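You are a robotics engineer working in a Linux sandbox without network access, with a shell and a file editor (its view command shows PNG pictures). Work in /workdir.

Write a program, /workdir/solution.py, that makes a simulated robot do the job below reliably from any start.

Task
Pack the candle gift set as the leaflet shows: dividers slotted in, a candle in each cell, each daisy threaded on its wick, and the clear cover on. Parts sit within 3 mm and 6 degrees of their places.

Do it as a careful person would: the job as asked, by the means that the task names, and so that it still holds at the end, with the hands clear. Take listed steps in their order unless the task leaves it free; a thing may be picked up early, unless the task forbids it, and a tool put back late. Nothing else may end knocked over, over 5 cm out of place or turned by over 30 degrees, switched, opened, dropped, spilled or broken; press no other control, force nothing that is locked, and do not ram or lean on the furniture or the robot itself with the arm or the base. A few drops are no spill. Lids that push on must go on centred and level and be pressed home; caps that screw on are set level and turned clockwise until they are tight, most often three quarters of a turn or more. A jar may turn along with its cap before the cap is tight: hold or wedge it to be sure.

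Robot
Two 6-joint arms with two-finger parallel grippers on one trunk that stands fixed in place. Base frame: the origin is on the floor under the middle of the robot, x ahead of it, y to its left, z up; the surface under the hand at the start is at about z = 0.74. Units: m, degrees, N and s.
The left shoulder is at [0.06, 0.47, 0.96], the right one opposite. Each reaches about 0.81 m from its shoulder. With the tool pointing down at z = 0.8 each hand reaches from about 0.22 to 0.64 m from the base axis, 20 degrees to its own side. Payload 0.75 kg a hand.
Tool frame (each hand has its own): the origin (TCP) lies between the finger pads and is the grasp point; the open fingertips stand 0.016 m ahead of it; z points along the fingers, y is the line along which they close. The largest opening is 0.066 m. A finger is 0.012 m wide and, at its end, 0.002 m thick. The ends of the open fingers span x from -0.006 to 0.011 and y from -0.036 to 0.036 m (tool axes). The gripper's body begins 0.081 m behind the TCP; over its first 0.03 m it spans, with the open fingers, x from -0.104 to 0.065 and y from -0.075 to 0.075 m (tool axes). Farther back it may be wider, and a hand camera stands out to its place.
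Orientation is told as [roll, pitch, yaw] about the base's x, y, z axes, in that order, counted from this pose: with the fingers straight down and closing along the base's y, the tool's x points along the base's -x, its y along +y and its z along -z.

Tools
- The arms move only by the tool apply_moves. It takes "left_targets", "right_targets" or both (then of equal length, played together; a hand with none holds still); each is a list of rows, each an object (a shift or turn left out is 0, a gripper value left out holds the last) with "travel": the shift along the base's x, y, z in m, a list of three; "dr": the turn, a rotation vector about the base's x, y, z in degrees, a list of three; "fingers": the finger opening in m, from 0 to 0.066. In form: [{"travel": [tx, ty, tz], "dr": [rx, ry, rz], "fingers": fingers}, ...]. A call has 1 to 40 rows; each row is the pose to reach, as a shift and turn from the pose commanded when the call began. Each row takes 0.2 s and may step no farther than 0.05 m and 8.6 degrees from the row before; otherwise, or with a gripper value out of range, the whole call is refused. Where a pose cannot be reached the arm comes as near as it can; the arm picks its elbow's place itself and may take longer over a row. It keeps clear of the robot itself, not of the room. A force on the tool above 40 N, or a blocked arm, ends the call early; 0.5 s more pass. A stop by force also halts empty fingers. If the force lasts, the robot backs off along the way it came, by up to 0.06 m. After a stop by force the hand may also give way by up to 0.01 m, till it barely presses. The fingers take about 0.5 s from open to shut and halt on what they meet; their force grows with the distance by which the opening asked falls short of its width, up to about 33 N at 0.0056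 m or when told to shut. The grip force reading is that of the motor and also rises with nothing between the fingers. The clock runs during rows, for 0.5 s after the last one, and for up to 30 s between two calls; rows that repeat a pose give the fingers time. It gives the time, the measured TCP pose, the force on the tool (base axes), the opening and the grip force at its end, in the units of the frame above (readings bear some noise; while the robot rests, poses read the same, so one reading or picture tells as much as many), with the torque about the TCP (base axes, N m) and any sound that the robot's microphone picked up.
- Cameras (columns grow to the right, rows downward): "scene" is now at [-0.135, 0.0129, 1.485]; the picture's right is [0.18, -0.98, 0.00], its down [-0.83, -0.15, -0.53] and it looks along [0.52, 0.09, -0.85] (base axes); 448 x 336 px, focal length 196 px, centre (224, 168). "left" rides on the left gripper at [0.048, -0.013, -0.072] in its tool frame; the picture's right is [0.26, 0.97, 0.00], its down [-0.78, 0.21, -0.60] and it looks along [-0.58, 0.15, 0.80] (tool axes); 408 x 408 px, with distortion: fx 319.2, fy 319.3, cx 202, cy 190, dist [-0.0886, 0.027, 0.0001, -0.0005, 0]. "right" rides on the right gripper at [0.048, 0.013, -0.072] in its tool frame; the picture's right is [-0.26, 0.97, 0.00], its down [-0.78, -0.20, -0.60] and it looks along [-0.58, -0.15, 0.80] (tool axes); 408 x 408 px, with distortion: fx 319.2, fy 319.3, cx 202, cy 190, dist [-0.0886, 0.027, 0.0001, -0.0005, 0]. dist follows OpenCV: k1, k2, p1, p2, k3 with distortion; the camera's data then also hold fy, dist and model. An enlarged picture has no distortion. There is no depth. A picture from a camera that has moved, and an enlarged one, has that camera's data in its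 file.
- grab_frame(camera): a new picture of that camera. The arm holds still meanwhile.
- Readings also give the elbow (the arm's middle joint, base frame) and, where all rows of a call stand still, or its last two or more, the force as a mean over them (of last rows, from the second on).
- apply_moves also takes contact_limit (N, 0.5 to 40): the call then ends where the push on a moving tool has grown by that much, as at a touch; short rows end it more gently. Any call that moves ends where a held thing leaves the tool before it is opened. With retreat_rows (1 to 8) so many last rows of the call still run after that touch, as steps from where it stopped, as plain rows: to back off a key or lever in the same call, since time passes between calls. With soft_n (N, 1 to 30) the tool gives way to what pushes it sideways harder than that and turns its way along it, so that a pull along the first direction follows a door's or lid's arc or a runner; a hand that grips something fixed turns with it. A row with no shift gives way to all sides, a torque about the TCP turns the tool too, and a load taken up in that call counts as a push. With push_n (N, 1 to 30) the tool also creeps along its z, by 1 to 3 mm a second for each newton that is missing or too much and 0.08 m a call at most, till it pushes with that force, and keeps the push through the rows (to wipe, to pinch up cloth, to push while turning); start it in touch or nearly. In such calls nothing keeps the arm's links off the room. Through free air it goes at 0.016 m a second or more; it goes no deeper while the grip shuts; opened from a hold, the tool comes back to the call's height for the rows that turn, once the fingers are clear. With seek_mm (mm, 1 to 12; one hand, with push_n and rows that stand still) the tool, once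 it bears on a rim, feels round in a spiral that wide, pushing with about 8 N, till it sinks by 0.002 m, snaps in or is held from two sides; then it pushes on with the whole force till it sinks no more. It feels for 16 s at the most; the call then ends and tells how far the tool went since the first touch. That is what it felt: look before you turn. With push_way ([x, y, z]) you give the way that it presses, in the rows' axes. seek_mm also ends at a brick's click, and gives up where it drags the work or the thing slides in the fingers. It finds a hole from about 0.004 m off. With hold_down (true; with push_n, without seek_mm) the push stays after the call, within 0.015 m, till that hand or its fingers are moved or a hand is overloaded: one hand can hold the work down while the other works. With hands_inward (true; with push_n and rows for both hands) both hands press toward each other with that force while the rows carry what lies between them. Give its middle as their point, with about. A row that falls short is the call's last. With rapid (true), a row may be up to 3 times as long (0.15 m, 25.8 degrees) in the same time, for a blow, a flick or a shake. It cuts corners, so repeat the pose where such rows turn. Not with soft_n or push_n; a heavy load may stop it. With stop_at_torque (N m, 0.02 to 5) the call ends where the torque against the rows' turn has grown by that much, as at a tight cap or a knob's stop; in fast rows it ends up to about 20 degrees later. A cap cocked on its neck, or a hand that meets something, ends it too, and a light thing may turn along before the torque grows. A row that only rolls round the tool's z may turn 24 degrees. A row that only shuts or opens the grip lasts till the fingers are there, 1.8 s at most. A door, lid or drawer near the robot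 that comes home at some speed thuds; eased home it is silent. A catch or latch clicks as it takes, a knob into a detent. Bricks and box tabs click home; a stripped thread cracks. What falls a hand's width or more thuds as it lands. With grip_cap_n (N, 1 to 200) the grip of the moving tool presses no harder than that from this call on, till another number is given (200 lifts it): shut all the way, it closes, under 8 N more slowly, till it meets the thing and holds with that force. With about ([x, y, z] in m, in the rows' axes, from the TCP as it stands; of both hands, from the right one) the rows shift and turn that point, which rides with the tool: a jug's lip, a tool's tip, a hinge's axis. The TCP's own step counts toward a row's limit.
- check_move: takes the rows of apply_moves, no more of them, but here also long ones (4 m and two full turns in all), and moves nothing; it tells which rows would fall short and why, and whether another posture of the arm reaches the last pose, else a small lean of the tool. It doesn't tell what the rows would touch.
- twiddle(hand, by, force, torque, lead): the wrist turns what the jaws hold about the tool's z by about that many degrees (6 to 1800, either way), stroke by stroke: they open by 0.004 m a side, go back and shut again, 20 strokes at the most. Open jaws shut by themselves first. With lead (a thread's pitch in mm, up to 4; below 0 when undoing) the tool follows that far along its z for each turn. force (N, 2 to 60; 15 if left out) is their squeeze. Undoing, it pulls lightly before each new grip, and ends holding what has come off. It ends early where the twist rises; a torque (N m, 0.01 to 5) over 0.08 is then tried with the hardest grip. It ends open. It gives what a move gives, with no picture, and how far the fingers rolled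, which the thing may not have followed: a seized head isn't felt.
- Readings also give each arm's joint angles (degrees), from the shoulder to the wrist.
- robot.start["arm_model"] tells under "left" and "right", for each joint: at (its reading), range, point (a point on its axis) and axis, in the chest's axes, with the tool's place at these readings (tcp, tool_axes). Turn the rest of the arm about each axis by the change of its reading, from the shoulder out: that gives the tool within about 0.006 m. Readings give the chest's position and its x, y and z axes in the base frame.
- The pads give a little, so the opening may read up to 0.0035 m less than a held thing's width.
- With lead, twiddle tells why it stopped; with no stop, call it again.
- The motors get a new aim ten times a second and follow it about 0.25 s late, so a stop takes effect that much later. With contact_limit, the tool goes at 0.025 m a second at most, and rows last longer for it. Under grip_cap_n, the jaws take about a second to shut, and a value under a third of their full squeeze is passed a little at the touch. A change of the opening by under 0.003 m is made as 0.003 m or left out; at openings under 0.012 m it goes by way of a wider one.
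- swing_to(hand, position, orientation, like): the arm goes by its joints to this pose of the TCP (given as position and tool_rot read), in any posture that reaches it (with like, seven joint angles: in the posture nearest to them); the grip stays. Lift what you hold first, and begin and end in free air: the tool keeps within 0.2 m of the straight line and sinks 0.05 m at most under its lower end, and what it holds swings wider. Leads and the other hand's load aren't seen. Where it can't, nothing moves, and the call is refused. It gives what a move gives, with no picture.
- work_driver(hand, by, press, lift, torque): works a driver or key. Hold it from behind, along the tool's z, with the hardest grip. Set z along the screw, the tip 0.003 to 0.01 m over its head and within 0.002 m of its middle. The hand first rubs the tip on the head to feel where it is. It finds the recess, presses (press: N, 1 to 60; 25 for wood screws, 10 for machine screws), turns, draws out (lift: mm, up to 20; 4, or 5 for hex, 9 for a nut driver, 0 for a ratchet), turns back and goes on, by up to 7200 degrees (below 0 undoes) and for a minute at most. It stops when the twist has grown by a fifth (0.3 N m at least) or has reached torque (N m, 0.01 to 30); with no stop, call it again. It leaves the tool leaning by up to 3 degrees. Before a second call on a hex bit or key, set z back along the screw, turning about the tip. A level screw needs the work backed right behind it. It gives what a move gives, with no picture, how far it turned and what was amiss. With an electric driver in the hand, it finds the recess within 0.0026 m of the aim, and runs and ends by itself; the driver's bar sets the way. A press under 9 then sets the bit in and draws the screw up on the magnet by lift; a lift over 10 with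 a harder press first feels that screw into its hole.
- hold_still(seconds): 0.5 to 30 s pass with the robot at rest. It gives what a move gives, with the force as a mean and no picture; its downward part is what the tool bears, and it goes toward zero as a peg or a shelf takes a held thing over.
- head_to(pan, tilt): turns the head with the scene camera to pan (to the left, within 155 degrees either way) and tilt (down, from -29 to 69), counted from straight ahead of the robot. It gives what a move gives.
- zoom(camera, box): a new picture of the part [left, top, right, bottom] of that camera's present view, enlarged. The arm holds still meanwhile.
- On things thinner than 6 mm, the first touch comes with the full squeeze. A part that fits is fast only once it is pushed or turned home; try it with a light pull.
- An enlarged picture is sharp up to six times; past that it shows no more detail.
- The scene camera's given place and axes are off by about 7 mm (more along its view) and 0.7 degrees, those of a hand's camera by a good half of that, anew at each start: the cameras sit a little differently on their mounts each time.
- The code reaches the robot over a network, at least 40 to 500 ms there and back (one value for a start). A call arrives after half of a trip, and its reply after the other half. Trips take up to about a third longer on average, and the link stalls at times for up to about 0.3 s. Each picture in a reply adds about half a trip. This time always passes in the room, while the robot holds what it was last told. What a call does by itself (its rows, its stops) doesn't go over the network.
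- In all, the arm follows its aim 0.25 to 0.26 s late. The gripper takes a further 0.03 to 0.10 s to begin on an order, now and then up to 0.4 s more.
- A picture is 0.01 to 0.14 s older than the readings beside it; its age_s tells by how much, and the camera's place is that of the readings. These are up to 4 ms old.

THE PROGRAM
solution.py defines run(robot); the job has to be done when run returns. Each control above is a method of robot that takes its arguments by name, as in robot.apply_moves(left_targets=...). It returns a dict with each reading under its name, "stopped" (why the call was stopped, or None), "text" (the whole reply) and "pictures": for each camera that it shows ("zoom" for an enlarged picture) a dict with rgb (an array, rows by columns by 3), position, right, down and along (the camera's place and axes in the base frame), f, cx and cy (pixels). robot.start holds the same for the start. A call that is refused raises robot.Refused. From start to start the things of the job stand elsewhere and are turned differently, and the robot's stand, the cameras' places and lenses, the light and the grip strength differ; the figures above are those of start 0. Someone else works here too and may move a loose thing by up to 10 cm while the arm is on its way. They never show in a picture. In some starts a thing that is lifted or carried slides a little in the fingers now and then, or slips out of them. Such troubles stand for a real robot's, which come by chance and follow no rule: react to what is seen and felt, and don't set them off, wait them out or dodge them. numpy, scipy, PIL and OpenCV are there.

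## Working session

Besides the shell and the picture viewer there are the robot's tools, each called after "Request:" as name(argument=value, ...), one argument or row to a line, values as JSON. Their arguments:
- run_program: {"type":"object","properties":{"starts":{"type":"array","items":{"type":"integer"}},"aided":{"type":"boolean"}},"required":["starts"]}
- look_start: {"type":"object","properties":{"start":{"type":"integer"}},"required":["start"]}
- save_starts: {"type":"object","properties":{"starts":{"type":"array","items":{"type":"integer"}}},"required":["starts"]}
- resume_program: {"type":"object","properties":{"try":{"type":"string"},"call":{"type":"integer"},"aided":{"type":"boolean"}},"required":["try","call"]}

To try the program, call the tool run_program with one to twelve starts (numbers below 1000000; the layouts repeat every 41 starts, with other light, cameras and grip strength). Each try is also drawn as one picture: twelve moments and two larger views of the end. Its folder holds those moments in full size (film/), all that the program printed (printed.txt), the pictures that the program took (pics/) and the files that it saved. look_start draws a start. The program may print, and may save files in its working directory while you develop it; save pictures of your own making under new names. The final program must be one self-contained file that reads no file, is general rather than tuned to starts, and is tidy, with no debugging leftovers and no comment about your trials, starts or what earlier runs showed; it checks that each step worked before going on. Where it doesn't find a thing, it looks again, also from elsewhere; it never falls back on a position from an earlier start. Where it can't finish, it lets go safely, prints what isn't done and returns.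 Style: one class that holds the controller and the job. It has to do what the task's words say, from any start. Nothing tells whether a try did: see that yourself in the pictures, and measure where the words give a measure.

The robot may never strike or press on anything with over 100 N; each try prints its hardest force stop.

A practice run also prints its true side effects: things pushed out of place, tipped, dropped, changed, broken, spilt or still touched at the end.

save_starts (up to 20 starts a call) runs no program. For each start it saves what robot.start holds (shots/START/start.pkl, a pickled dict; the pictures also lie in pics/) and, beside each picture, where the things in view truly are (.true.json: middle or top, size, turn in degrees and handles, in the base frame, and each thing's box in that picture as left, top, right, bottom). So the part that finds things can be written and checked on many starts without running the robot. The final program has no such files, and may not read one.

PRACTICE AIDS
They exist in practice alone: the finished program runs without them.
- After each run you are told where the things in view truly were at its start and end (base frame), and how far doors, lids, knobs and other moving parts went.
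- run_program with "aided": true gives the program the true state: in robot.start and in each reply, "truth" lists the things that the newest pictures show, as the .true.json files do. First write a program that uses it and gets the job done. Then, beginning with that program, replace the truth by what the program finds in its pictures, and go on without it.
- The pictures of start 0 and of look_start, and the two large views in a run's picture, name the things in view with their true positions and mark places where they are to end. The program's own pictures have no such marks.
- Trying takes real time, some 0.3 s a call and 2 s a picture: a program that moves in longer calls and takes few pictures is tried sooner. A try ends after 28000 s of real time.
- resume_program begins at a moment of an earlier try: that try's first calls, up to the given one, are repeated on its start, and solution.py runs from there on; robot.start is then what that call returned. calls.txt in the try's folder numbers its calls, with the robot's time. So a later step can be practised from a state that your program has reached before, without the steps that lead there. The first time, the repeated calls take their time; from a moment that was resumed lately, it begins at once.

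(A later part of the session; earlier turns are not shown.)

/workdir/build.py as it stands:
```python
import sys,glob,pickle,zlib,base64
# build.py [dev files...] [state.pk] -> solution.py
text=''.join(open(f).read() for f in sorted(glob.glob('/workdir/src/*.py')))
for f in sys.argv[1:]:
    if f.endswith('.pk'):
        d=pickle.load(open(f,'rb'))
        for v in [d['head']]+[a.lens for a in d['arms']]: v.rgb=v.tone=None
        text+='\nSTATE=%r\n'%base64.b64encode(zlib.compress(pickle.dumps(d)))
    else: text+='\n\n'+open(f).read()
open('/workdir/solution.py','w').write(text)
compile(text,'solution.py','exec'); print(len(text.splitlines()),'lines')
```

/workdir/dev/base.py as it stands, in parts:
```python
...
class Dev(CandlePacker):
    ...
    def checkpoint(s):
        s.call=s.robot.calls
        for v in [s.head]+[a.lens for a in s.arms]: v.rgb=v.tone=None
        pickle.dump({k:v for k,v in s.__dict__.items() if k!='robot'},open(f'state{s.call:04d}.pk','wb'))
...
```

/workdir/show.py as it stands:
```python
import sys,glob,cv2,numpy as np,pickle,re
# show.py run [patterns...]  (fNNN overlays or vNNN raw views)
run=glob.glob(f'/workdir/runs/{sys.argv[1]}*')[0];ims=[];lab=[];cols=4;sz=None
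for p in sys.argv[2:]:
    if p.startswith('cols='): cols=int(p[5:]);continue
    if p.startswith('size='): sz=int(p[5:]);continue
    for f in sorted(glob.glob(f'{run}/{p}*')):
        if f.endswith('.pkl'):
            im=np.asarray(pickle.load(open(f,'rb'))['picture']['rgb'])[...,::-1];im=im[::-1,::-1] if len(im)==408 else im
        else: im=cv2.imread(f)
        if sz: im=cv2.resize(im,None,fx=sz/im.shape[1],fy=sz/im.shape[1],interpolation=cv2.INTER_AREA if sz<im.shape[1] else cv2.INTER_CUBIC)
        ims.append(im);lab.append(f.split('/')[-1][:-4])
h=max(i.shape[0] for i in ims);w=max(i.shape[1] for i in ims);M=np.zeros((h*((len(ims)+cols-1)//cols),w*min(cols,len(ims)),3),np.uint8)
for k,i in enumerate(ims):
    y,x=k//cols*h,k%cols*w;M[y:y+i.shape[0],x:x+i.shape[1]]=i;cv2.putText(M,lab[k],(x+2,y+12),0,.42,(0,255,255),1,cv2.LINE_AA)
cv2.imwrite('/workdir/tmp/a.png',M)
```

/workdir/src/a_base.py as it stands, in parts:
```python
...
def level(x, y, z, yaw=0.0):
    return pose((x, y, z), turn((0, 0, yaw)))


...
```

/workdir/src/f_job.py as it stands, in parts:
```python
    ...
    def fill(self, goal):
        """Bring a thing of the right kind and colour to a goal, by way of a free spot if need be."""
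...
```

Request:
resume_program(
  try="019_start3",
  call=46,
  aided=true,
)

```text
start 3: the program ran to its end; ended at 228 s after 68 calls; force stops 0; side effects: none; picture: runs/027_start3/film.png
truly, at the start (base frame, m): long divider middle [0.406, 0.13, 0.766], turned -90.0 degrees; short divider middle [0.365, 0.285, 0.766], turned -90.0 degrees; short divider middle [0.365, 0.13, 0.766], turned -90.0 degrees; short divider middle [0.365, -0.025, 0.766], turned -90.0 degrees; ivory tulip candle middle [0.53, -0.268, 0.783], turned 131.0 degrees; ivory tulip candle middle [0.32, -0.153, 0.783], turned 167.0 degrees; teal wax daisy middle [0.307, 0.098, 0.753], turned 118.0 degrees; ivory tulip candle middle [0.609, -0.317, 0.758], turned 4.0 degrees; pink wax daisy middle [0.423, 0.332, 0.753], turned 127.0 degrees; lilac tulip candle middle [0.486, -0.089, 0.783], turned -4.0 degrees; lilac tulip candle middle [0.555, -0.148, 0.783], turned 38.0 degrees; ivory tulip candle middle [0.428, -0.324, 0.759], turned 10.0 degrees; pink wax daisy middle [0.321, 0.325, 0.753], turned -136.0 degrees; ivory tulip candle middle [0.578, -0.07, 0.783], turned 145.0 degrees; teal wax daisy middle [0.33, 0.15, 0.753], turned 70.0 degrees; ivory tulip candle middle [0.411, -0.115, 0.783], turned -19.0 degrees
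truly, at the end (base frame, m): long divider middle [0.514, 0.129, 0.771], turned -90.0 degrees; short divider middle [0.514, 0.129, 0.771], turned 0.0 degrees; short divider middle [0.514, 0.191, 0.771], turned 0.0 degrees; ivory tulip candle middle [0.53, -0.268, 0.783], turned 131.0 degrees; orange wax daisy middle [0.522, 0.329, 0.753], turned 178.0 degrees; ivory tulip candle middle [0.32, -0.153, 0.783], turned 167.0 degrees; teal wax daisy middle [0.307, 0.098, 0.753], turned 118.0 degrees; ivory tulip candle middle [0.609, -0.317, 0.758], turned 4.0 degrees; lilac tulip candle middle [0.486, -0.089, 0.783], turned -4.0 degrees; lilac tulip candle middle [0.555, -0.148, 0.783], turned 38.0 degrees; ivory tulip candle middle [0.428, -0.324, 0.759], turned 10.0 degrees; pink wax daisy middle [0.321, 0.325, 0.753], turned -136.0 degrees; ivory tulip candle middle [0.578, -0.07, 0.783], turned 145.0 degrees; teal wax daisy middle [0.33, 0.15, 0.753], turned 70.0 degrees; ivory tulip candle middle [0.411, -0.115, 0.783], turned -19.0 degrees; orange wax daisy middle [0.418, -0.05, 0.753], turned 56.0 degrees
6 -2.58] [-0.    0.21 -0.06]
     miss [-0.34 -0.61 -0.95] [ 0.1   0.31 -0.06]
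  c75 t162 left gate [0.86 0.2  1.1 ] [ 0.1   0.31 -0.06] lean 0 open 1.7 20.9 [0.8, -1.2, 1.8]
  c77 t165 left sunk [-0.   -0.48 -0.  ] [ 0.18  0.32 -0.16] lean 0 open 1.7 20.9 [-1.2, 0.1, 7.6]
  v033 locate 0.62 88 [0.23 0.67 0.14] [-0.23  0.02  0.19]
  v033 tray 0.71 343 [ 0.05 -0.22  0.56] [0.1  0.13 0.  ]
short divider card True 169.7
  v034 locate 0.86 78 [-0.03  0.24  0.39] [ 0.    0.02 -0.01]
  c85 t177 left at grasp [ 0.67 -0.8  -0.37] [ 0.17  0.16 -0.02] lean 0 open 20.5 0.1 [-0.3, -0.4, 2.8]
  c86 t178 left gripped [ 0.46 -0.8  -0.57] [ 0.17  0.26 -0.03] lean 0 open 1.7 21.4 [0.0, -1.1, 7.8]
  c87 t180 left lifted [ 1.29 -2.19 -0.42] [-0.03 -0.05 -0.03] lean 0 open 1.7 21.6 [-0.4, -1.1, -4.3]
  c88 t185 left hover [-0.5  -0.25 -0.59] [-0.13 -0.13 -0.39] lean 0 open 1.7 20.3 [-10.6, 6.2, 1.0]
  v035 held 0.77 40 [ 0.21 -0.31  0.43] [-0.21  0.48  0.2 ]
  v035 tray 0.74 211 [ 0.05 -0.76 -0.26] [0.09 0.33 0.06]
     miss [ 0.59 -0.34  1.68] [ 0.23  0.37 -0.04]
     miss [ 0.48 -0.65 -0.87] [ 0.23  0.27 -0.03]
     miss [-0.48 -0.1  -1.57] [ 0.23  0.26 -0.02]
  c92 t193 left gate [ 0.62 -0.34  1.45] [ 0.23  0.26 -0.02] lean 0 open 1.7 20.7 [1.0, -0.8, 2.7]
  c94 t195 left sunk [ 0.88 -0.21  1.62] [ 0.22  0.18 -0.13] lean 0 open 1.7 21.1 [-1.3, 1.6, 8.2]
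  v038 locate 0.77 69 [-0.5   0.19  0.18] [-0.34  0.01  0.09]
  v038 tray 0.78 233 [ 0.48  0.25 -0.02] [ 0.11  0.24 -0.03]
short divider card True 200.3
  v039 locate 0.79 110 [-0.14 -0.43  0.12] [-0.04 -0.   -0.05]
  c102 t208 left at grasp [-0.1   0.85  0.22] [0.13 0.01 0.18] lean 0 open 19.5 0.0 [0.3, -0.4, 2.1]
  c103 t209 left gripped [-0.4   1.05 -1.46] [0.23 0.12 0.08] lean 0 open 1.7 20.8 [-2.8, 2.8, 3.3]
  c104 t211 left lifted [ 0.64 -0.73 -0.3 ] [-0.19 -0.02  0.07] lean 0 open 1.7 21.2 [0.3, -1.9, -4.3]
  c105 t216 left hover [-1.22 -0.84  0.38] [ 0.17  0.06 -0.27] lean 0 open 1.7 20.4 [-0.1, -0.7, 2.2]
  v040 held 0.75 43 [-0.4  -0.01  0.3 ] [-0.16  0.04  0.18]
  v040 tray 0.79 218 [-0.17 -0.05  0.22] [-0.07  0.07  0.08]
     miss [ 0.08 -0.21 -0.97] [ 0.08 -0.04 -0.1 ]
  c107 t219 left gate [0.01 0.22 0.95] [ 0.08 -0.04 -0.1 ] lean 0 open 1.7 21.2 [0.5, -0.6, 2.9]
  c109 t222 left sunk [ 0.19  0.15 -0.13] [-0.06 -0.11 -0.09] lean 0 open 1.7 20.8 [-2.2, 0.4, 10.7]
  v043 locate 0.59 82 [ 2.55  0.28 -0.17] [-0.13 -0.01  0.04]
  v043 tray 0.77 369 [0.1  0.02 0.29] [-0.12  0.2  -0.04]
short divider card True 227.6
```

```bash
cd /workdir && head -32 runs/027_start3/printed.txt; python3 show.py 027 'f*locate' 'f*held' cols=4 size=380
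```

```text
  v024 locate 0.93 150 [-0.06  0.31  0.41] [-0.04 -0.   -0.02]
  c49 t116 left at grasp [-0.28  0.03 -0.16] [ 0.03  0.07 -0.05] lean 0 open 20.5 0.1 [1.0, -0.2, 2.3]
  c50 t117 left gripped [-0.48  0.52 -1.47] [ 0.03 -0.03 -0.05] lean 0 open 1.7 20.8 [1.6, -1.6, 4.5]
  c51 t119 left lifted [ 1.76 -1.9  -1.36] [-0.07 -0.13 -0.03] lean 0 open 1.7 21.1 [0.2, -0.5, -4.1]
  c52 t121 left hover [ 0.7  -0.12  1.09] [-0.16  0.02  0.27] lean 0 open 1.7 21.1 [-8.0, 7.3, -0.5]
  v025 held 0.65 55 [ 0.02 -0.58 -0.4 ] [0.02 0.   0.12]
  v025 tray 0.82 159 [ 0.14 -0.13 -0.23] [-0.   -0.04  0.03]
     miss [ 1.27 -0.81  0.7 ] [ 0.02  0.12 -0.15]
     miss [-0.07  1.59  1.46] [ 0.23  0.51 -0.14]
     miss [ 0.01 -0.82  0.68] [ 0.23  0.31 -0.04]
     miss [ 0.18 -0.27 -0.1 ] [ 0.02  0.11 -0.04]
  c57 t132 left gate [0.07 0.31 0.09] [ 0.02  0.11 -0.04] lean 0 open 1.7 20.8 [-0.1, -0.7, 2.1]
  c59 t134 left sunk [0.29 0.28 0.49] [ 0.11  0.12 -0.1 ] lean 0 open 1.7 20.8 [-1.7, 1.3, 6.4]
  v028 locate 0.93 154 [-0.27 -0.02  0.46] [-0.08  0.04  0.1 ]
  v028 tray 0.79 310 [ 0.19 -0.04 -0.09] [-0.07  0.1  -0.08]
long divider card True 138.6
  v029 locate 0.75 107 [0.11 0.06 0.39] [0.   0.01 0.03]
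  c67 t144 left at grasp [-0.8   0.38  0.02] [ 0.31  0.05 -0.15] lean 0 open 20.1 0.0 [1.0, -0.4, 2.4]
  c68 t146 left gripped [-0.32  0.36 -0.69] [ 0.2   0.06 -0.05] lean 0 open 1.7 20.8 [-1.1, -0.2, 4.8]
  c69 t147 left lifted [ 1.08 -1.75  0.15] [-0.16 -0.04 -0.03] lean 0 open 1.7 20.8 [1.4, -1.4, -3.9]
  c70 t152 left hover [-2.32  0.32 -4.77] [ 0.23  0.5  -0.04] lean 0 open 1.7 21.3 [1.0, 0.6, 1.2]
  v030 held 0.76 45 [-0.02  0.01  0.18] [-0.04 -0.04  0.1 ]
  v030 tray 0.76 244 [0.16 0.41 0.87] [0.08 0.06 0.07]
     miss [1.14 0.44 1.  ] [0.3  0.5  0.04]
     miss [1.02 0.52 3.63] [0.4  0.6  0.04]
     miss [-1.04 -0.36 -2.58] [-0.    0.21 -0.06]
     miss [-0.34 -0.61 -0.95] [ 0.1   0.31 -0.06]
  c75 t162 left gate [0.86 0.2  1.1 ] [ 0.1   0.31 -0.06] lean 0 open 1.7 20.9 [0.8, -1.2, 1.8]
  c77 t165 left sunk [-0.   -0.48 -0.  ] [ 0.18  0.32 -0.16] lean 0 open 1.7 20.9 [-1.2, 0.1, 7.6]
  v033 locate 0.62 88 [0.23 0.67 0.14] [-0.23  0.02  0.19]
  v033 tray 0.71 343 [ 0.05 -0.22  0.56] [0.1  0.13 0.  ]
short divider card True 169.7
```

View /workdir/tmp/a.png

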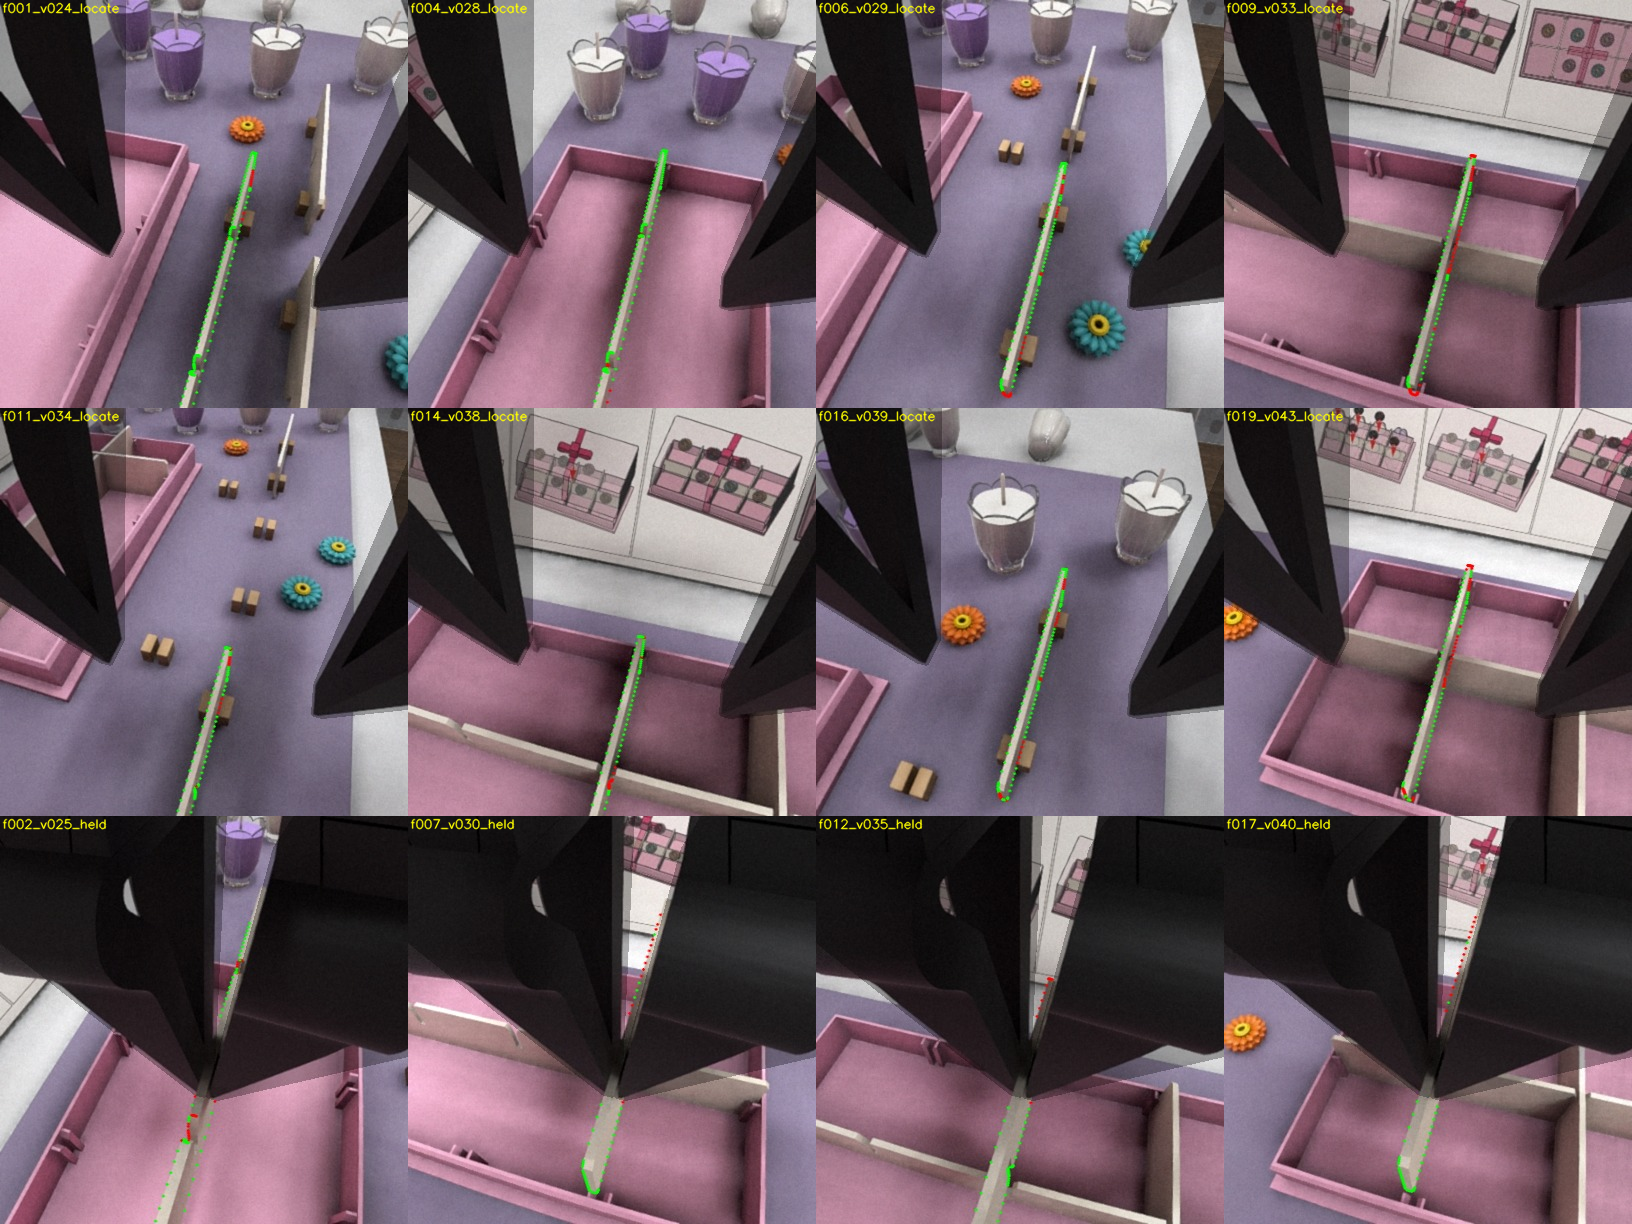

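```bash
cd /workdir && ls runs/027_start3/*.pk; tail -3 runs/027_start3/calls.txt | cut -c1-150; cat > dev/t28.py <<'E'
def run(robot):
    s=Dev(robot)
    s.things.append(Bag(kind='daisy',colour='orange',pose=level(.4269,-.031,.749)))
    for g in s.goals[4:10]:
        print(g.kind,g.colour,s.fill(g),s.robot.t);s.checkpoint()
E
python3 build.py dev/base.py dev/t28.py $(ls runs/027_start3/*.pk | tail -1)
```

```text
runs/027_start3/state0064.pk
runs/027_start3/state0082.pk
runs/027_start3/state0099.pk
runs/027_start3/state0114.pk
112 226.0 s apply_moves
113 227.6 s apply_moves
114 227.8 s grab_frame
1254 lines
```

Request:
resume_program(
  try="027_start3",
  call=114,
)

```text
start 3: the program ran to its end; ended at 468 s after 134 calls; force stops 0; side effects: none; picture: runs/028_start3/film.png
truly, at the start (base frame, m): long divider middle [0.406, 0.13, 0.766], turned -90.0 degrees; short divider middle [0.365, 0.285, 0.766], turned -90.0 degrees; short divider middle [0.365, 0.13, 0.766], turned -90.0 degrees; short divider middle [0.365, -0.025, 0.766], turned -90.0 degrees; ivory tulip candle middle [0.53, -0.268, 0.783], turned 131.0 degrees; ivory tulip candle middle [0.32, -0.153, 0.783], turned 167.0 degrees; teal wax daisy middle [0.307, 0.098, 0.753], turned 118.0 degrees; ivory tulip candle middle [0.609, -0.317, 0.758], turned 4.0 degrees; pink wax daisy middle [0.423, 0.332, 0.753], turned 127.0 degrees; lilac tulip candle middle [0.486, -0.089, 0.783], turned -4.0 degrees; lilac tulip candle middle [0.555, -0.148, 0.783], turned 38.0 degrees; ivory tulip candle middle [0.428, -0.324, 0.759], turned 10.0 degrees; pink wax daisy middle [0.321, 0.325, 0.753], turned -136.0 degrees; ivory tulip candle middle [0.578, -0.07, 0.783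], turned 145.0 degrees; teal wax daisy middle [0.33, 0.15, 0.753], turned 70.0 degrees; ivory tulip candle middle [0.411, -0.115, 0.783], turned -19.0 degrees
truly, at the end (base frame, m): long divider middle [0.514, 0.129, 0.771], turned -90.0 degrees; short divider middle [0.515, 0.129, 0.771], turned 0.0 degrees; short divider middle [0.515, 0.067, 0.771], turned 0.0 degrees; short divider middle [0.515, 0.191, 0.771], turned 0.0 degrees; ivory tulip candle middle [0.545, 0.159, 0.788], turned -180.0 degrees; ivory tulip candle middle [0.485, 0.099, 0.788], turned -165.0 degrees; teal wax daisy middle [0.307, 0.098, 0.753], turned 118.0 degrees; ivory tulip candle middle [0.609, -0.317, 0.759], turned 4.0 degrees; lilac tulip candle middle [0.547, 0.036, 0.788], turned 17.0 degrees; lilac tulip candle middle [0.555, -0.148, 0.783], turned 38.0 degrees; ivory tulip candle middle [0.483, 0.16, 0.788], turned -120.0 degrees; pink wax daisy middle [0.321, 0.325, 0.753], turned -136.0 degrees; ivory tulip candle middle [0.483, 0.037, 0.788], turned 151.0 degrees; teal wax daisy middle [0.33, 0.15, 0.753], turned 70.0 degrees; ivory tulip candle middle [0.545, 0.098, 0.788], turned 0.0 degrees; orange wax daisy middle [0.418, -0.05, 0.753], turned 56.0 degrees
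ft hover [-0.87  0.8  -0.62] [-0.05  0.25  0.13] lean 0 open 40.9 21.2 [0.0, 0.0, 1.5]
  v070 held 0.67 90 [-0.11  0.03  0.1 ] [0.34 0.33 0.07]
  v070 tray 0.82 173 [-0.19 -0.58  0.27] [-0.14  0.11  0.18]
     miss [1.06 0.47 0.71] [ 0.43  0.49 -0.13]
     miss [0.29 0.67 0.73] [ 0.36  0.42 -0.13]
  c209 t400 left gate [-0.21 -0.77 -0.73] [ 0.36  0.42 -0.13] lean 0 open 40.9 20.8 [-1.0, -0.1, 1.2]
  c211 t402 left sunk [ 0.29 -0.9   0.63] [ 0.22  0.28 -0.  ] lean 0 open 40.9 21.0 [2.1, -2.1, 10.1]
  v073 locate 0.54 101 [-1.07  0.13 -0.21] [-0.05 -0.01 -0.37]
  v073 tray 0.74 169 [-0.17  0.06  0.35] [ 0.01  0.17 -0.03]
candle ivory True 406.8
  v074 locate 0.55 118 [5.51 0.53 1.53] [ -0.52  13.6  -11.39]
  c220 t417 right at grasp [-0.87  0.15 -0.74] [-0.03  0.25  0.14] lean 36 open 60.1 0.0 [1.3, -0.3, 2.8]
  c221 t419 right gripped [-0.97  0.25 -0.84] [-0.03  0.25  0.14] lean 36 open 41.6 20.8 [0.7, 0.1, 2.2]
  c222 t420 right lifted [ 0.35 -0.32 -1.63] [-0.11 -0.07 -0.08] lean 36 open 41.6 20.8 [3.4, 0.7, -6.1]
  c223 t427 right hover [-1.    0.89 -1.12] [-0.1   0.26 -0.02] lean 45 open 41.6 21.5 [-2.6, -3.4, 1.1]
  v075 held 0.52 46 [-0.45  1.03 -0.3 ] [ 0.32  0.38 -0.23]
     miss [0.34 0.52 1.14] [-0.26  0.06 -0.11]
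  c225 t430 right gate [ 0.32 -0.31 -1.11] [-0.26  0.06 -0.11] lean 45 open 41.6 21.3 [-3.6, -1.9, 1.8]
  c227 t431 right sunk [0.64 1.37 0.99] [0.14 0.04 0.  ] lean 45 open 41.6 20.9 [-4.2, -4.1, 6.2]
  v078 locate 0.68 117 [-1.94 -1.03 -0.56] [-0.06 -0.06  0.04]
  v079 locate 0.84 157 [-0.15  1.03  0.68] [-0.01 -0.1   0.13]
  c236 t449 left at grasp [-0.37  1.24 -0.71] [ 0.39  0.03 -0.01] lean 0 open 59.7 0.1 [-0.3, 1.2, 1.8]
  c237 t451 left gripped [-0.58  0.74 -1.42] [ 0.3  -0.02  0.09] lean 0 open 40.6 21.0 [-1.8, 2.7, 4.7]
  c238 t453 left lifted [-0.33 -0.72 -1.97] [ 0.01 -0.02 -0.03] lean 0 open 40.6 20.7 [1.2, -1.7, -5.0]
  c239 t457 left hover [-1.28  0.74 -0.17] [ 0.26  0.41 -0.04] lean 0 open 40.6 21.2 [0.1, 0.2, 0.5]
  v080 held 0.61 81 [ 0.18 -0.39  0.56] [-0.04 -0.18 -2.16]
  v080 tray 0.79 248 [-0.09  0.04  0.19] [-0.07  0.15 -0.14]
     miss [0.51 0.57 0.6 ] [ 0.05  0.29 -0.13]
  c241 t460 left gate [-0.48 -0.23 -0.61] [ 0.05  0.29 -0.13] lean 0 open 40.6 21.1 [0.3, 0.7, 0.8]
  c243 t461 left sunk [-0.38 -0.37  0.96] [-0.03  0.08  0.  ] lean 0 open 40.6 21.3 [-0.5, 0.8, 11.4]
  v083 locate 0.36 67 [-0.42  0.37 -0.42] [ -0.09  -0.02 -28.63]
  v083 tray 0.81 277 [0.14 0.08 0.5 ] [-0.08  0.11  0.  ]
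candle ivory True 467.4
```

```bash
cd /workdir && grep -v -e lifted -e hover runs/028_start3/printed.txt | cut -c1-130 | head -62; python3 show.py 028 'f*locate' 'f*held' cols=7 size=250; sed -i 's/goals\[4:10\]/goals[10:]/; /things.append/d' dev/t28.py; python3 build.py dev/base.py dev/t28.py $(ls runs/028_start3/*.pk | tail -1); ls runs/028_start3/*.pk | tail -1
```

```text
  v044 locate 0.72 123 [-0.26  0.41  1.24] [-0.09 -0.09 -0.12]
  c117 t235 left at grasp [-0.76 -0.37 -0.72] [ 0.21  0.   -0.02] lean 35 open 60.1 0.0 [-6.4, 8.7, 0.9]
  c118 t237 left gripped [-1.15 -1.46 -1.62] [ 0.21 -0.   -0.01] lean 35 open 41.3 21.5 [-6.3, 9.7, 2.1]
  v045 held 0.66 72 [0.45 0.2  0.64] [0.73 0.16 0.3 ]
  v045 tray 0.89 71 [-0.19 -0.05 -0.06] [ 0.18 -0.06  0.3 ]
     miss [ 2.37 -0.02  2.29] [ 0.32  0.6  -0.04]
     miss [ 0.38 -0.87  1.07] [0.4  0.52 0.35]
  c123 t247 left gate [ 0.72  0.53 -1.02] [0.4  0.52 0.35] lean 35 open 41.3 20.5 [0.5, 0.0, 1.6]
  c125 t249 left sunk [ 1.53 -0.22  1.54] [0.19 0.3  0.  ] lean 35 open 41.3 21.5 [-2.8, 2.3, 4.4]
  v048 locate 0.71 122 [-0.28  0.78  0.28] [-0.13 -0.11  1.19]
  v048 tray 0.83 114 [ 0.53 -0.07 -0.04] [ 0.11 -0.02 -0.26]
candle lilac True 253.4
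  v049 locate 0.81 149 [ 0.22 -0.18  1.21] [ 0.03 -0.08  0.29]
  c134 t265 right at grasp [-0.69 -1.2  -0.7 ] [-0.02  0.15  0.08] lean 28 open 60.1 0.0 [-7.6, -7.2, 1.9]
  c135 t267 right gripped [-0.51  0.3  -0.31] [-0.16  0.05  0.09] lean 28 open 41.3 21.0 [-7.3, -6.1, 1.9]
  v050 held 0.59 70 [0.49 0.41 0.5 ] [ 0.28 -0.14  0.05]
  v050 tray 0.78 242 [-0.51  0.01  0.26] [0.09 0.1  0.06]
     miss [ 2.83 -0.15  2.96] [-0.44  0.46 -0.1 ]
     miss [1.23 0.23 1.86] [-0.44  0.33 -0.13]
     miss [2.4  0.39 3.28] [-0.91  0.71 -0.25]
     miss [-1.63 -0.02 -1.06] [-0.36  0.26 -0.11]
     miss [-0.2   0.1  -1.34] [-0.69  0.35  0.11]
  c143 t285 right gate [0.54 0.73 1.39] [-0.69  0.35  0.11] lean 28 open 41.3 20.7 [-0.4, 0.3, 1.8]
  c145 t286 right sunk [0.99 1.34 0.89] [-0.49  0.26  0.  ] lean 28 open 41.3 20.8 [-4.3, -5.8, 6.3]
  v053 locate 0.69 129 [-1.85 -1.01  0.56] [ 0.08 -0.11  0.42]
  v053 tray 0.78 447 [-0.11  0.28  0.38] [0.05 0.09 0.01]
candle ivory True 291.3
  v054 locate 0.86 155 [-0.4   0.69  1.01] [ 0.01 -0.05 -0.18]
  c154 t303 left at grasp [ 0.7  -0.42 -0.66] [-0.17  0.19 -0.06] lean 28 open 60.1 0.0 [-5.9, 10.0, 0.5]
  c155 t305 left gripped [ 1.13 -1.22 -0.77] [-0.2  -0.21 -0.16] lean 28 open 41.6 20.7 [2.0, -2.9, 3.4]
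  v055 held 0.54 67 [ 0.51 -1.04  0.4 ] [ 0.02  0.48 -0.13]
  v055 tray 0.86 118 [-0.24 -0.08  0.14] [0.05 0.07 0.09]
     miss [2.13 1.18 2.53] [ 0.28  0.27 -0.06]
     miss [ 0.89 -0.19  2.1 ] [0.51 0.6  0.12]
  c160 t316 left gate [-0.06  0.19 -2.06] [0.51 0.6  0.12] lean 29 open 41.6 20.8 [-1.5, 0.8, 0.5]
  c162 t318 left sunk [ 1.12 -0.4   0.89] [ 0.22  0.32 -0.  ] lean 29 open 41.6 21.0 [-0.2, -0.1, 3.3]
  v058 locate 0.73 134 [-0.85  0.42  0.28] [-0.08 -0.06 -0.01]
  v058 tray 0.89 139 [0.3  0.04 0.42] [ 0.04  0.11 -0.09]
candle ivory True 322.3
  v059 locate 0.84 153 [-0.15  0.77  0.93] [-0.01 -0.11  0.19]
  c170 t330 left at grasp [-0.97 -0.52 -0.48] [0.11 0.11 0.04] lean 28 open 60.1 0.0 [-4.8, 9.8, 1.5]
  c171 t332 left gripped [-0.56 -1.44 -0.21] [-0.1  -0.22 -0.12] lean 28 open 41.6 21.0 [-2.5, 6.8, 1.9]
  v060 held 0.74 87 [ 0.83 -0.04  0.43] [ 0.65 -0.03 -0.25]
  v060 tray 0.74 168 [ 0.38 -0.    0.14] [ 0.11  0.1  -0.28]
     miss [ 3.2  -0.32  3.61] [0.52 0.67 0.01]
     miss [-0.07 -0.98  0.52] [ 0.44  0.33 -0.09]
  c176 t343 left gate [ 0.98  0.3  -0.49] [ 0.44  0.33 -0.09] lean 28 open 41.6 21.0 [0.3, -0.1, 1.3]
  c178 t344 left sunk [ 1.55 -0.49  0.77] [ 0.22  0.13 -0.  ] lean 28 open 41.6 21.3 [-1.9, 1.3, 5.4]
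  v063 locate 0.62 115 [-0.07  0.96  0.44] [-0.03 -0.03  0.09]
  v063 tray 0.78 219 [0.15 0.21 0.39] [0.1  0.08 0.04]
candle ivory True 349.1
  v064 locate 0.93 171 [ 0.2  -0.19  0.91] [ 0.06 -0.07  0.15]
  c187 t360 right at grasp [-0.98 -0.02 -0.36] [-0.25  0.14  0.07] lean 0 open 60.1 0.1 [0.7, -0.2, 1.7]
  c188 t361 right gripped [-1.16 -0.21 -0.74] [-0.07  0.21  0.07] lean 0 open 40.3 21.4 [-2.5, -1.5, 4.7]
  v065 held 0.76 101 [0.49 0.52 0.41] [ 0.49 -0.62  0.03]
     miss [1.07 0.08 0.19] [-0.48 -0.   -0.07]
  c192 t368 right gate [-0.46 -0.53 -0.2 ] [-0.48 -0.   -0.07] lean 1 open 40.3 21.0 [-0.1, 0.3, 2.5]
  c194 t370 right sunk [0.06 0.08 0.3 ] [-0.32 -0.11  0.  ] lean 1 open 40.3 20.6 [0.7, 0.3, 9.7]
  v068 locate 0.67 124 [-0.4  -0.89 -0.02] [ 0.05 -0.02 -0.13]
  v069 locate 0.87 162 [0.02 0.56 0.63] [ 0.03 -0.09  0.02]
  c203 t387 left at grasp [0.09 0.8  0.34] [0.18 0.1  0.05] lean 0 open 59.7 0.1 [0.7, -0.2, 2.3]
  c204 t389 left gripped [-0.2   1.09 -1.06] [0.23 0.01 0.15] lean 0 open 40.9 20.7 [1.9, -2.3, 8.1]
1253 lines
runs/028_start3/state0248.pk
```

View /workdir/tmp/a.png

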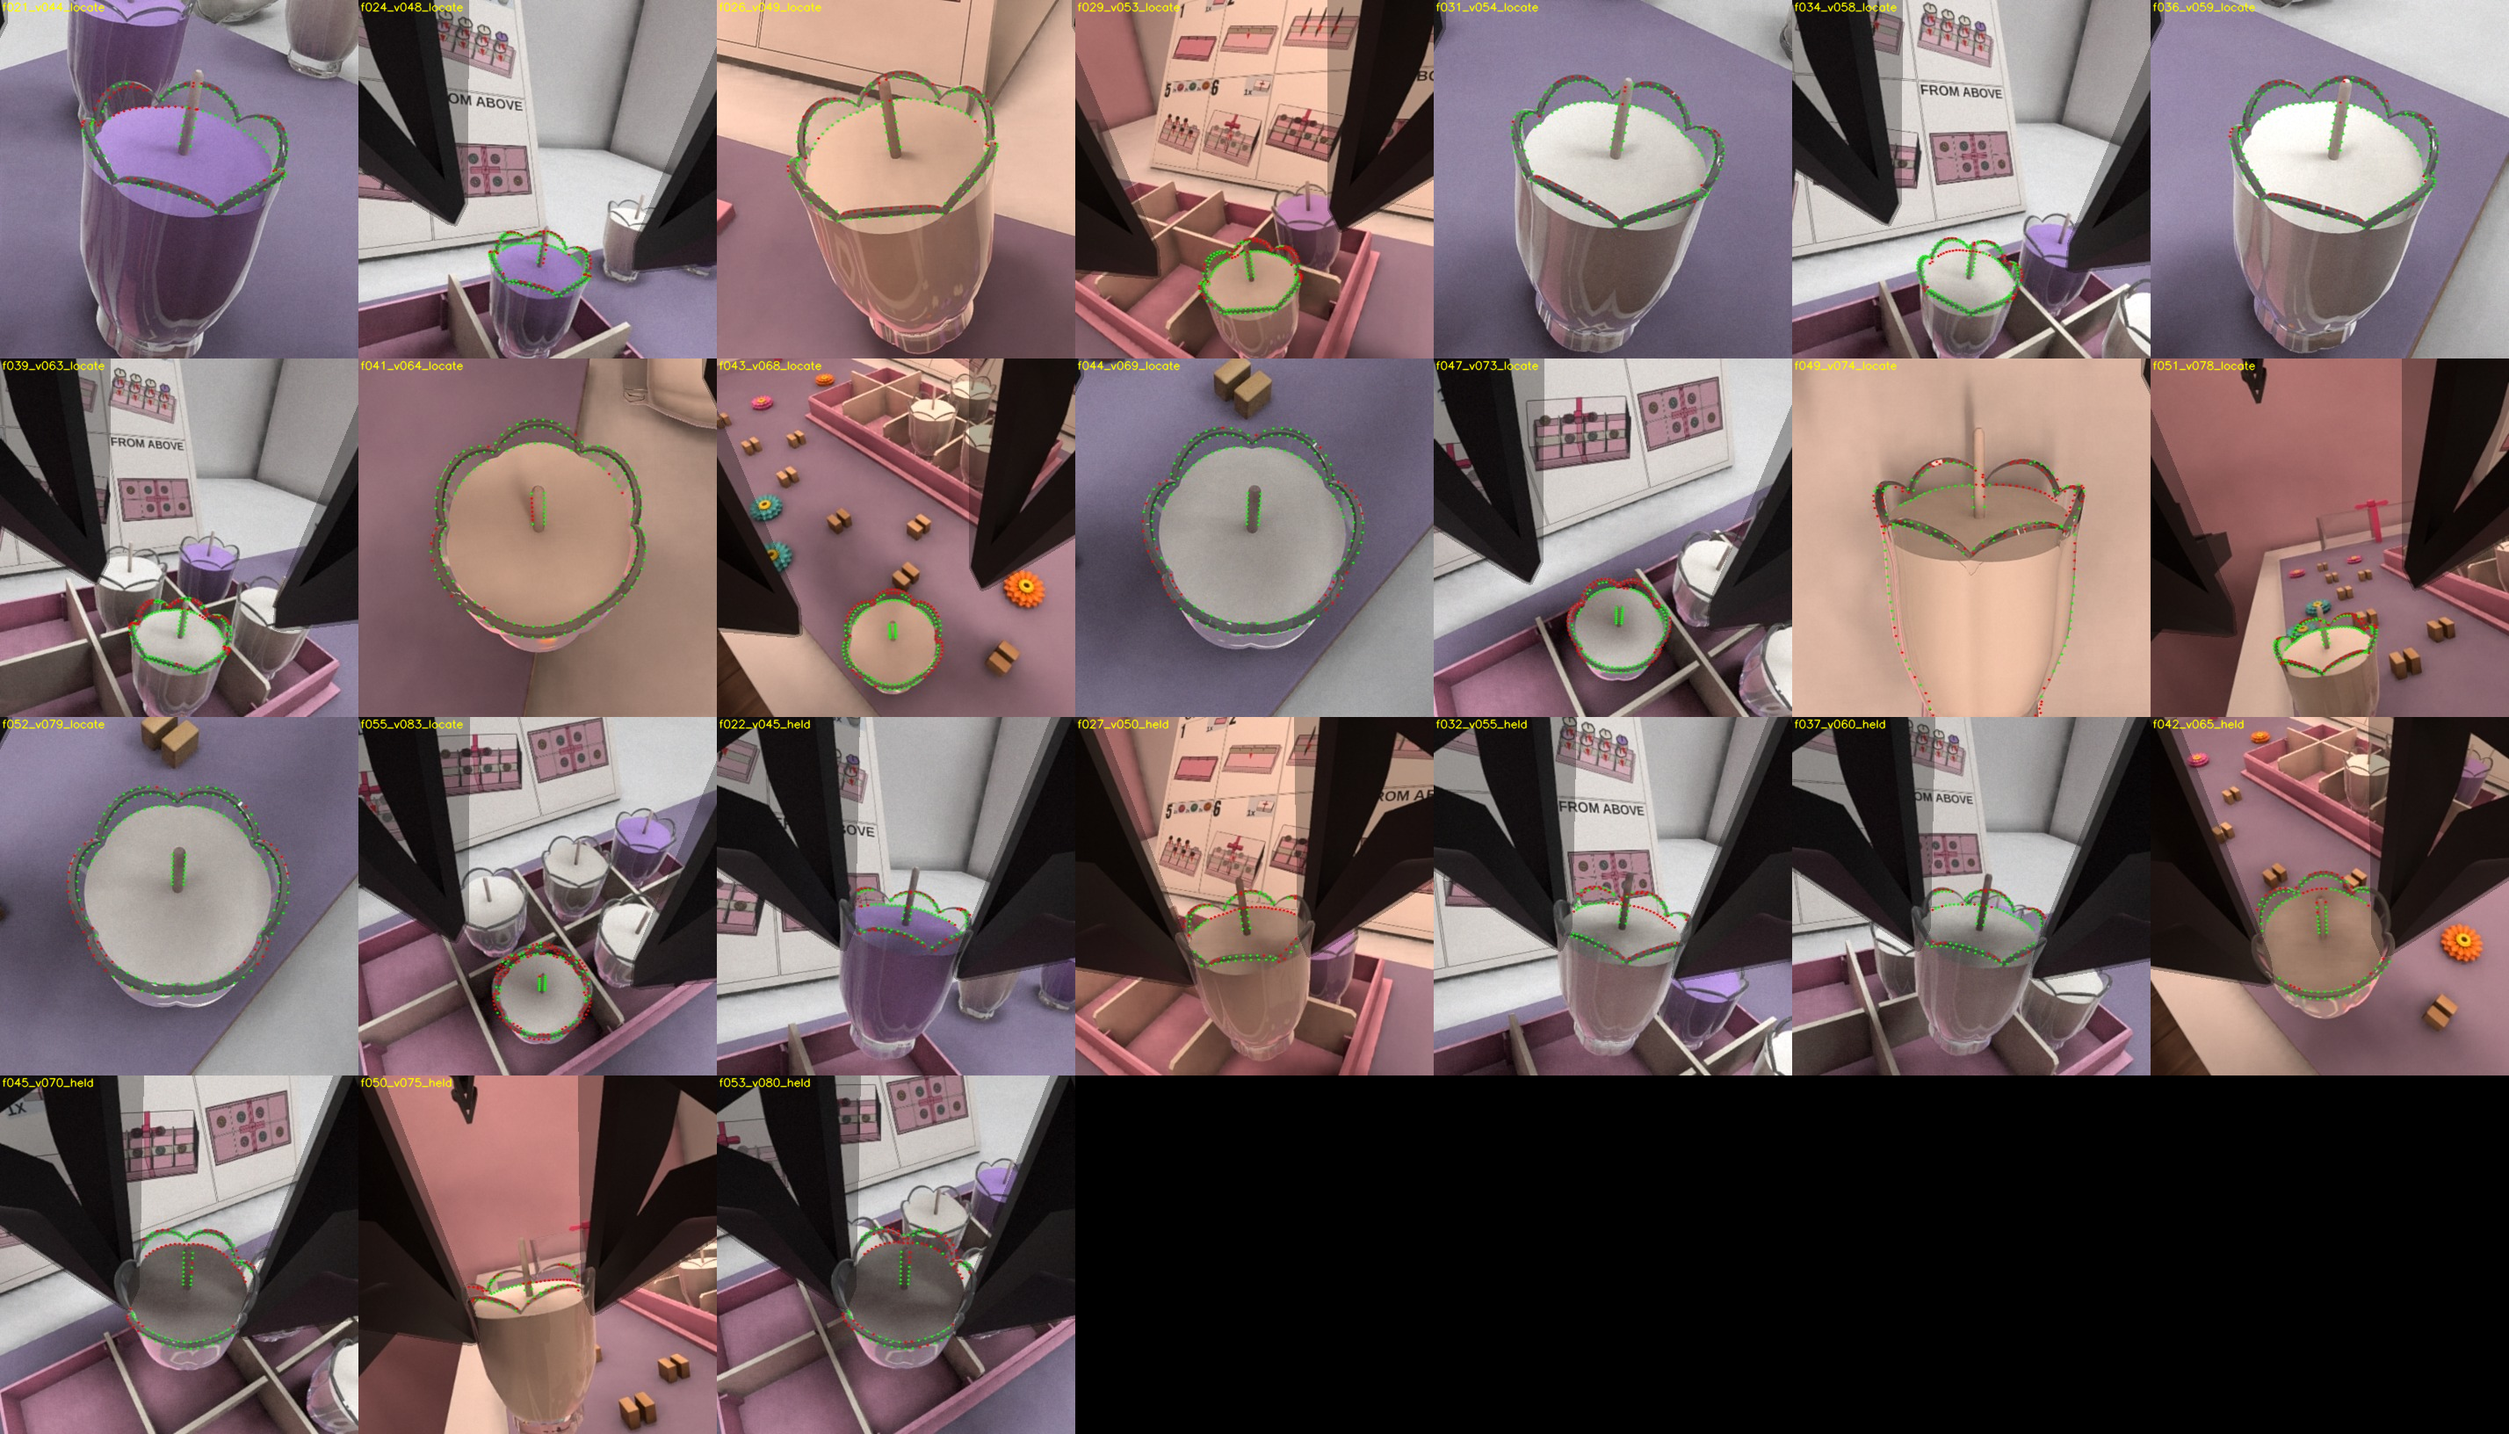

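Request:
resume_program(
  try="028_start3",
  call=248,
)

```text
start 3: the program ran to its end; ended at 771 s after 173 calls; force stops 0; side effects: none; picture: runs/029_start3/film.png
truly, at the start (base frame, m): long divider middle [0.406, 0.13, 0.766], turned -90.0 degrees; short divider middle [0.365, 0.285, 0.766], turned -90.0 degrees; short divider middle [0.365, 0.13, 0.766], turned -90.0 degrees; short divider middle [0.365, -0.025, 0.766], turned -90.0 degrees; ivory tulip candle middle [0.53, -0.268, 0.783], turned 131.0 degrees; ivory tulip candle middle [0.32, -0.153, 0.783], turned 167.0 degrees; teal wax daisy middle [0.307, 0.098, 0.753], turned 118.0 degrees; ivory tulip candle middle [0.609, -0.317, 0.758], turned 4.0 degrees; pink wax daisy middle [0.423, 0.332, 0.753], turned 127.0 degrees; lilac tulip candle middle [0.486, -0.089, 0.783], turned -4.0 degrees; lilac tulip candle middle [0.555, -0.148, 0.783], turned 38.0 degrees; ivory tulip candle middle [0.428, -0.324, 0.759], turned 10.0 degrees; pink wax daisy middle [0.321, 0.325, 0.753], turned -136.0 degrees; ivory tulip candle middle [0.578, -0.07, 0.783], turned 145.0 degrees; teal wax daisy middle [0.33, 0.15, 0.753], turned 70.0 degrees; ivory tulip candle middle [0.411, -0.115, 0.783], turned -19.0 degrees
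truly, at the end (base frame, m): long divider middle [0.515, 0.129, 0.771], turned -90.0 degrees; short divider middle [0.515, 0.129, 0.771], turned 0.0 degrees; short divider middle [0.515, 0.067, 0.771], turned 0.0 degrees; short divider middle [0.515, 0.191, 0.771], turned 0.0 degrees; ivory tulip candle middle [0.545, 0.159, 0.788], turned -180.0 degrees; orange wax daisy middle [0.523, 0.326, 0.753], turned 175.0 degrees; ivory tulip candle middle [0.485, 0.099, 0.788], turned -165.0 degrees; teal wax daisy middle [0.546, 0.159, 0.807], turned 148.0 degrees; ivory tulip candle middle [0.546, 0.221, 0.788], turned -151.0 degrees; pink wax daisy middle [0.546, 0.098, 0.807], turned 89.0 degrees; lilac tulip candle middle [0.548, 0.036, 0.788], turned 17.0 degrees; lilac tulip candle middle [0.484, 0.222, 0.788], turned 165.0 degrees; ivory tulip candle middle [0.483, 0.16, 0.788], turned -120.0 degrees; pink wax daisy middle [0.483, 0.159, 0.807], turned -133.0 degrees; ivory tulip candle middle [0.483, 0.039, 0.788], turned 156.0 degrees; teal wax daisy middle [0.486, 0.098, 0.807], turned 45.0 degrees
.19  0.7 ] [-0.1   0.15  0.07]
daisy teal True 707.7
  v124 locate 1.00 86 [ 0.19 -0.04 -0.04] [-0.  0.  0.]
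  c387 t715 left at grasp [-0.6  -0.19  0.11] [-0.07  0.14  0.18] lean 10 open 38.3 0.1 [0.2, -0.9, 2.5]
  c388 t716 left gripped [-1.48 -1.57  0.21] [-0.07  0.14 -0.02] lean 10 open 26.1 13.2 [1.4, -2.5, 7.5]
  c389 t718 left lifted [ 2.24 -1.41  0.16] [-0.22 -0.33 -0.02] lean 10 open 26.1 13.1 [-0.2, 0.8, -4.6]
  c390 t722 left hover [0.68 0.23 0.56] [ 0.05 -0.01 -0.18] lean 10 open 26.1 13.2 [-10.2, 6.7, -0.4]
  v125 held 0.94 83 [-0.33  0.09 -0.08] [ 0.16  0.23 -0.  ]
  v125 locate 0.39 50 [-1.21 -1.56  0.08] [-0.01 -0.01  0.99]
     miss [0.83 0.04 0.31] [ 0.41  0.35 -0.16]
     miss [-0.1   0.53 -1.77] [ 0.27  0.32 -0.14]
  c393 t727 left gate [-0.13 -0.58  1.74] [ 0.27  0.32 -0.14] lean 10 open 26.1 13.3 [0.9, -1.0, 2.9]
  c395 t729 left sunk [ 0.21 -0.86  3.82] [ 0.2   0.25 -0.  ] lean 10 open 26.1 13.9 [2.1, -0.4, 2.1]
  v128 locate 0.81 69 [-0.45 -0.21 -0.09] [ 0.   -0.02  0.  ]
  v128 tray 0.73 329 [0.25 0.09 0.27] [-0.05  0.15 -0.09]
daisy pink True 733.7
  v129 locate 1.00 85 [-0.05 -0.2   1.06] [ 0.01 -0.02 -0.  ]
  c403 t740 left at grasp [-0.48 -0.57  0.05] [-0.02  0.32 -0.09] lean 10 open 39.6 0.1 [0.3, -0.2, 1.5]
  c404 t743 left gripped [-0.98 -2.36 -0.55] [-0.11  0.35 -0.27] lean 10 open 25.7 12.5 [4.1, -1.9, 6.3]
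  c405 t744 left lifted [ 0.95 -0.18 -1.17] [ 0.01 -0.11  0.06] lean 10 open 25.7 12.4 [1.4, 0.1, -4.1]
daisy orange False 744.2
  v130 locate 0.66 144 [-2.03  1.52 -1.58] [-3.46  1.82 -0.26]
  c408 t750 left at grasp [-1.59  0.85 -0.62] [-0.1   0.15 -0.07] lean 8 open 49.8 0.1 [-6.1, -1.1, 1.7]
  c409 t751 left gripped [-0.49  0.94 -0.53] [-0.13  0.05 -0.17] lean 8 open 21.8 21.4 [-6.3, -1.8, -1.7]
  c410 t753 left lifted [-0.82 -0.17 -3.55] [-0.18  0.29 -0.27] lean 8 open 21.8 20.3 [2.3, 0.3, -5.8]
  c411 t758 left hover [-3.42 -0.57 -2.63] [ 0.45  0.67 -0.33] lean 8 open 21.8 21.2 [0.5, 0.6, 0.6]
  v131 held 0.68 127 [-0.58 -0.93 -0.07] [-0.11  0.22  0.03]
  v131 tray 0.00 0 [0. 0. 0.] [ 0.  0. -0.]
     miss [ 2.72 -0.03  2.99] [ 0.46  0.59 -0.1 ]
     miss [1.08 0.38 1.09] [0.46 0.59 0.01]
  c414 t764 left gate [-0.07 -0.51 -1.09] [0.46 0.59 0.01] lean 8 open 21.8 20.9 [-0.3, 0.9, -0.5]
  c416 t766 left sunk [ 0.28 -0.73  0.56] [ 0.22  0.32 -0.23] lean 8 open 21.8 20.6 [-2.0, 1.0, 3.1]
  v134 locate 0.67 144 [ 0.53  0.3  -0.24] [ 0.21 -0.68 -0.1 ]
  v134 tray 0.00 0 [0. 0. 0.] [ 0.  0. -0.]
cover ribbon True 770.6
```

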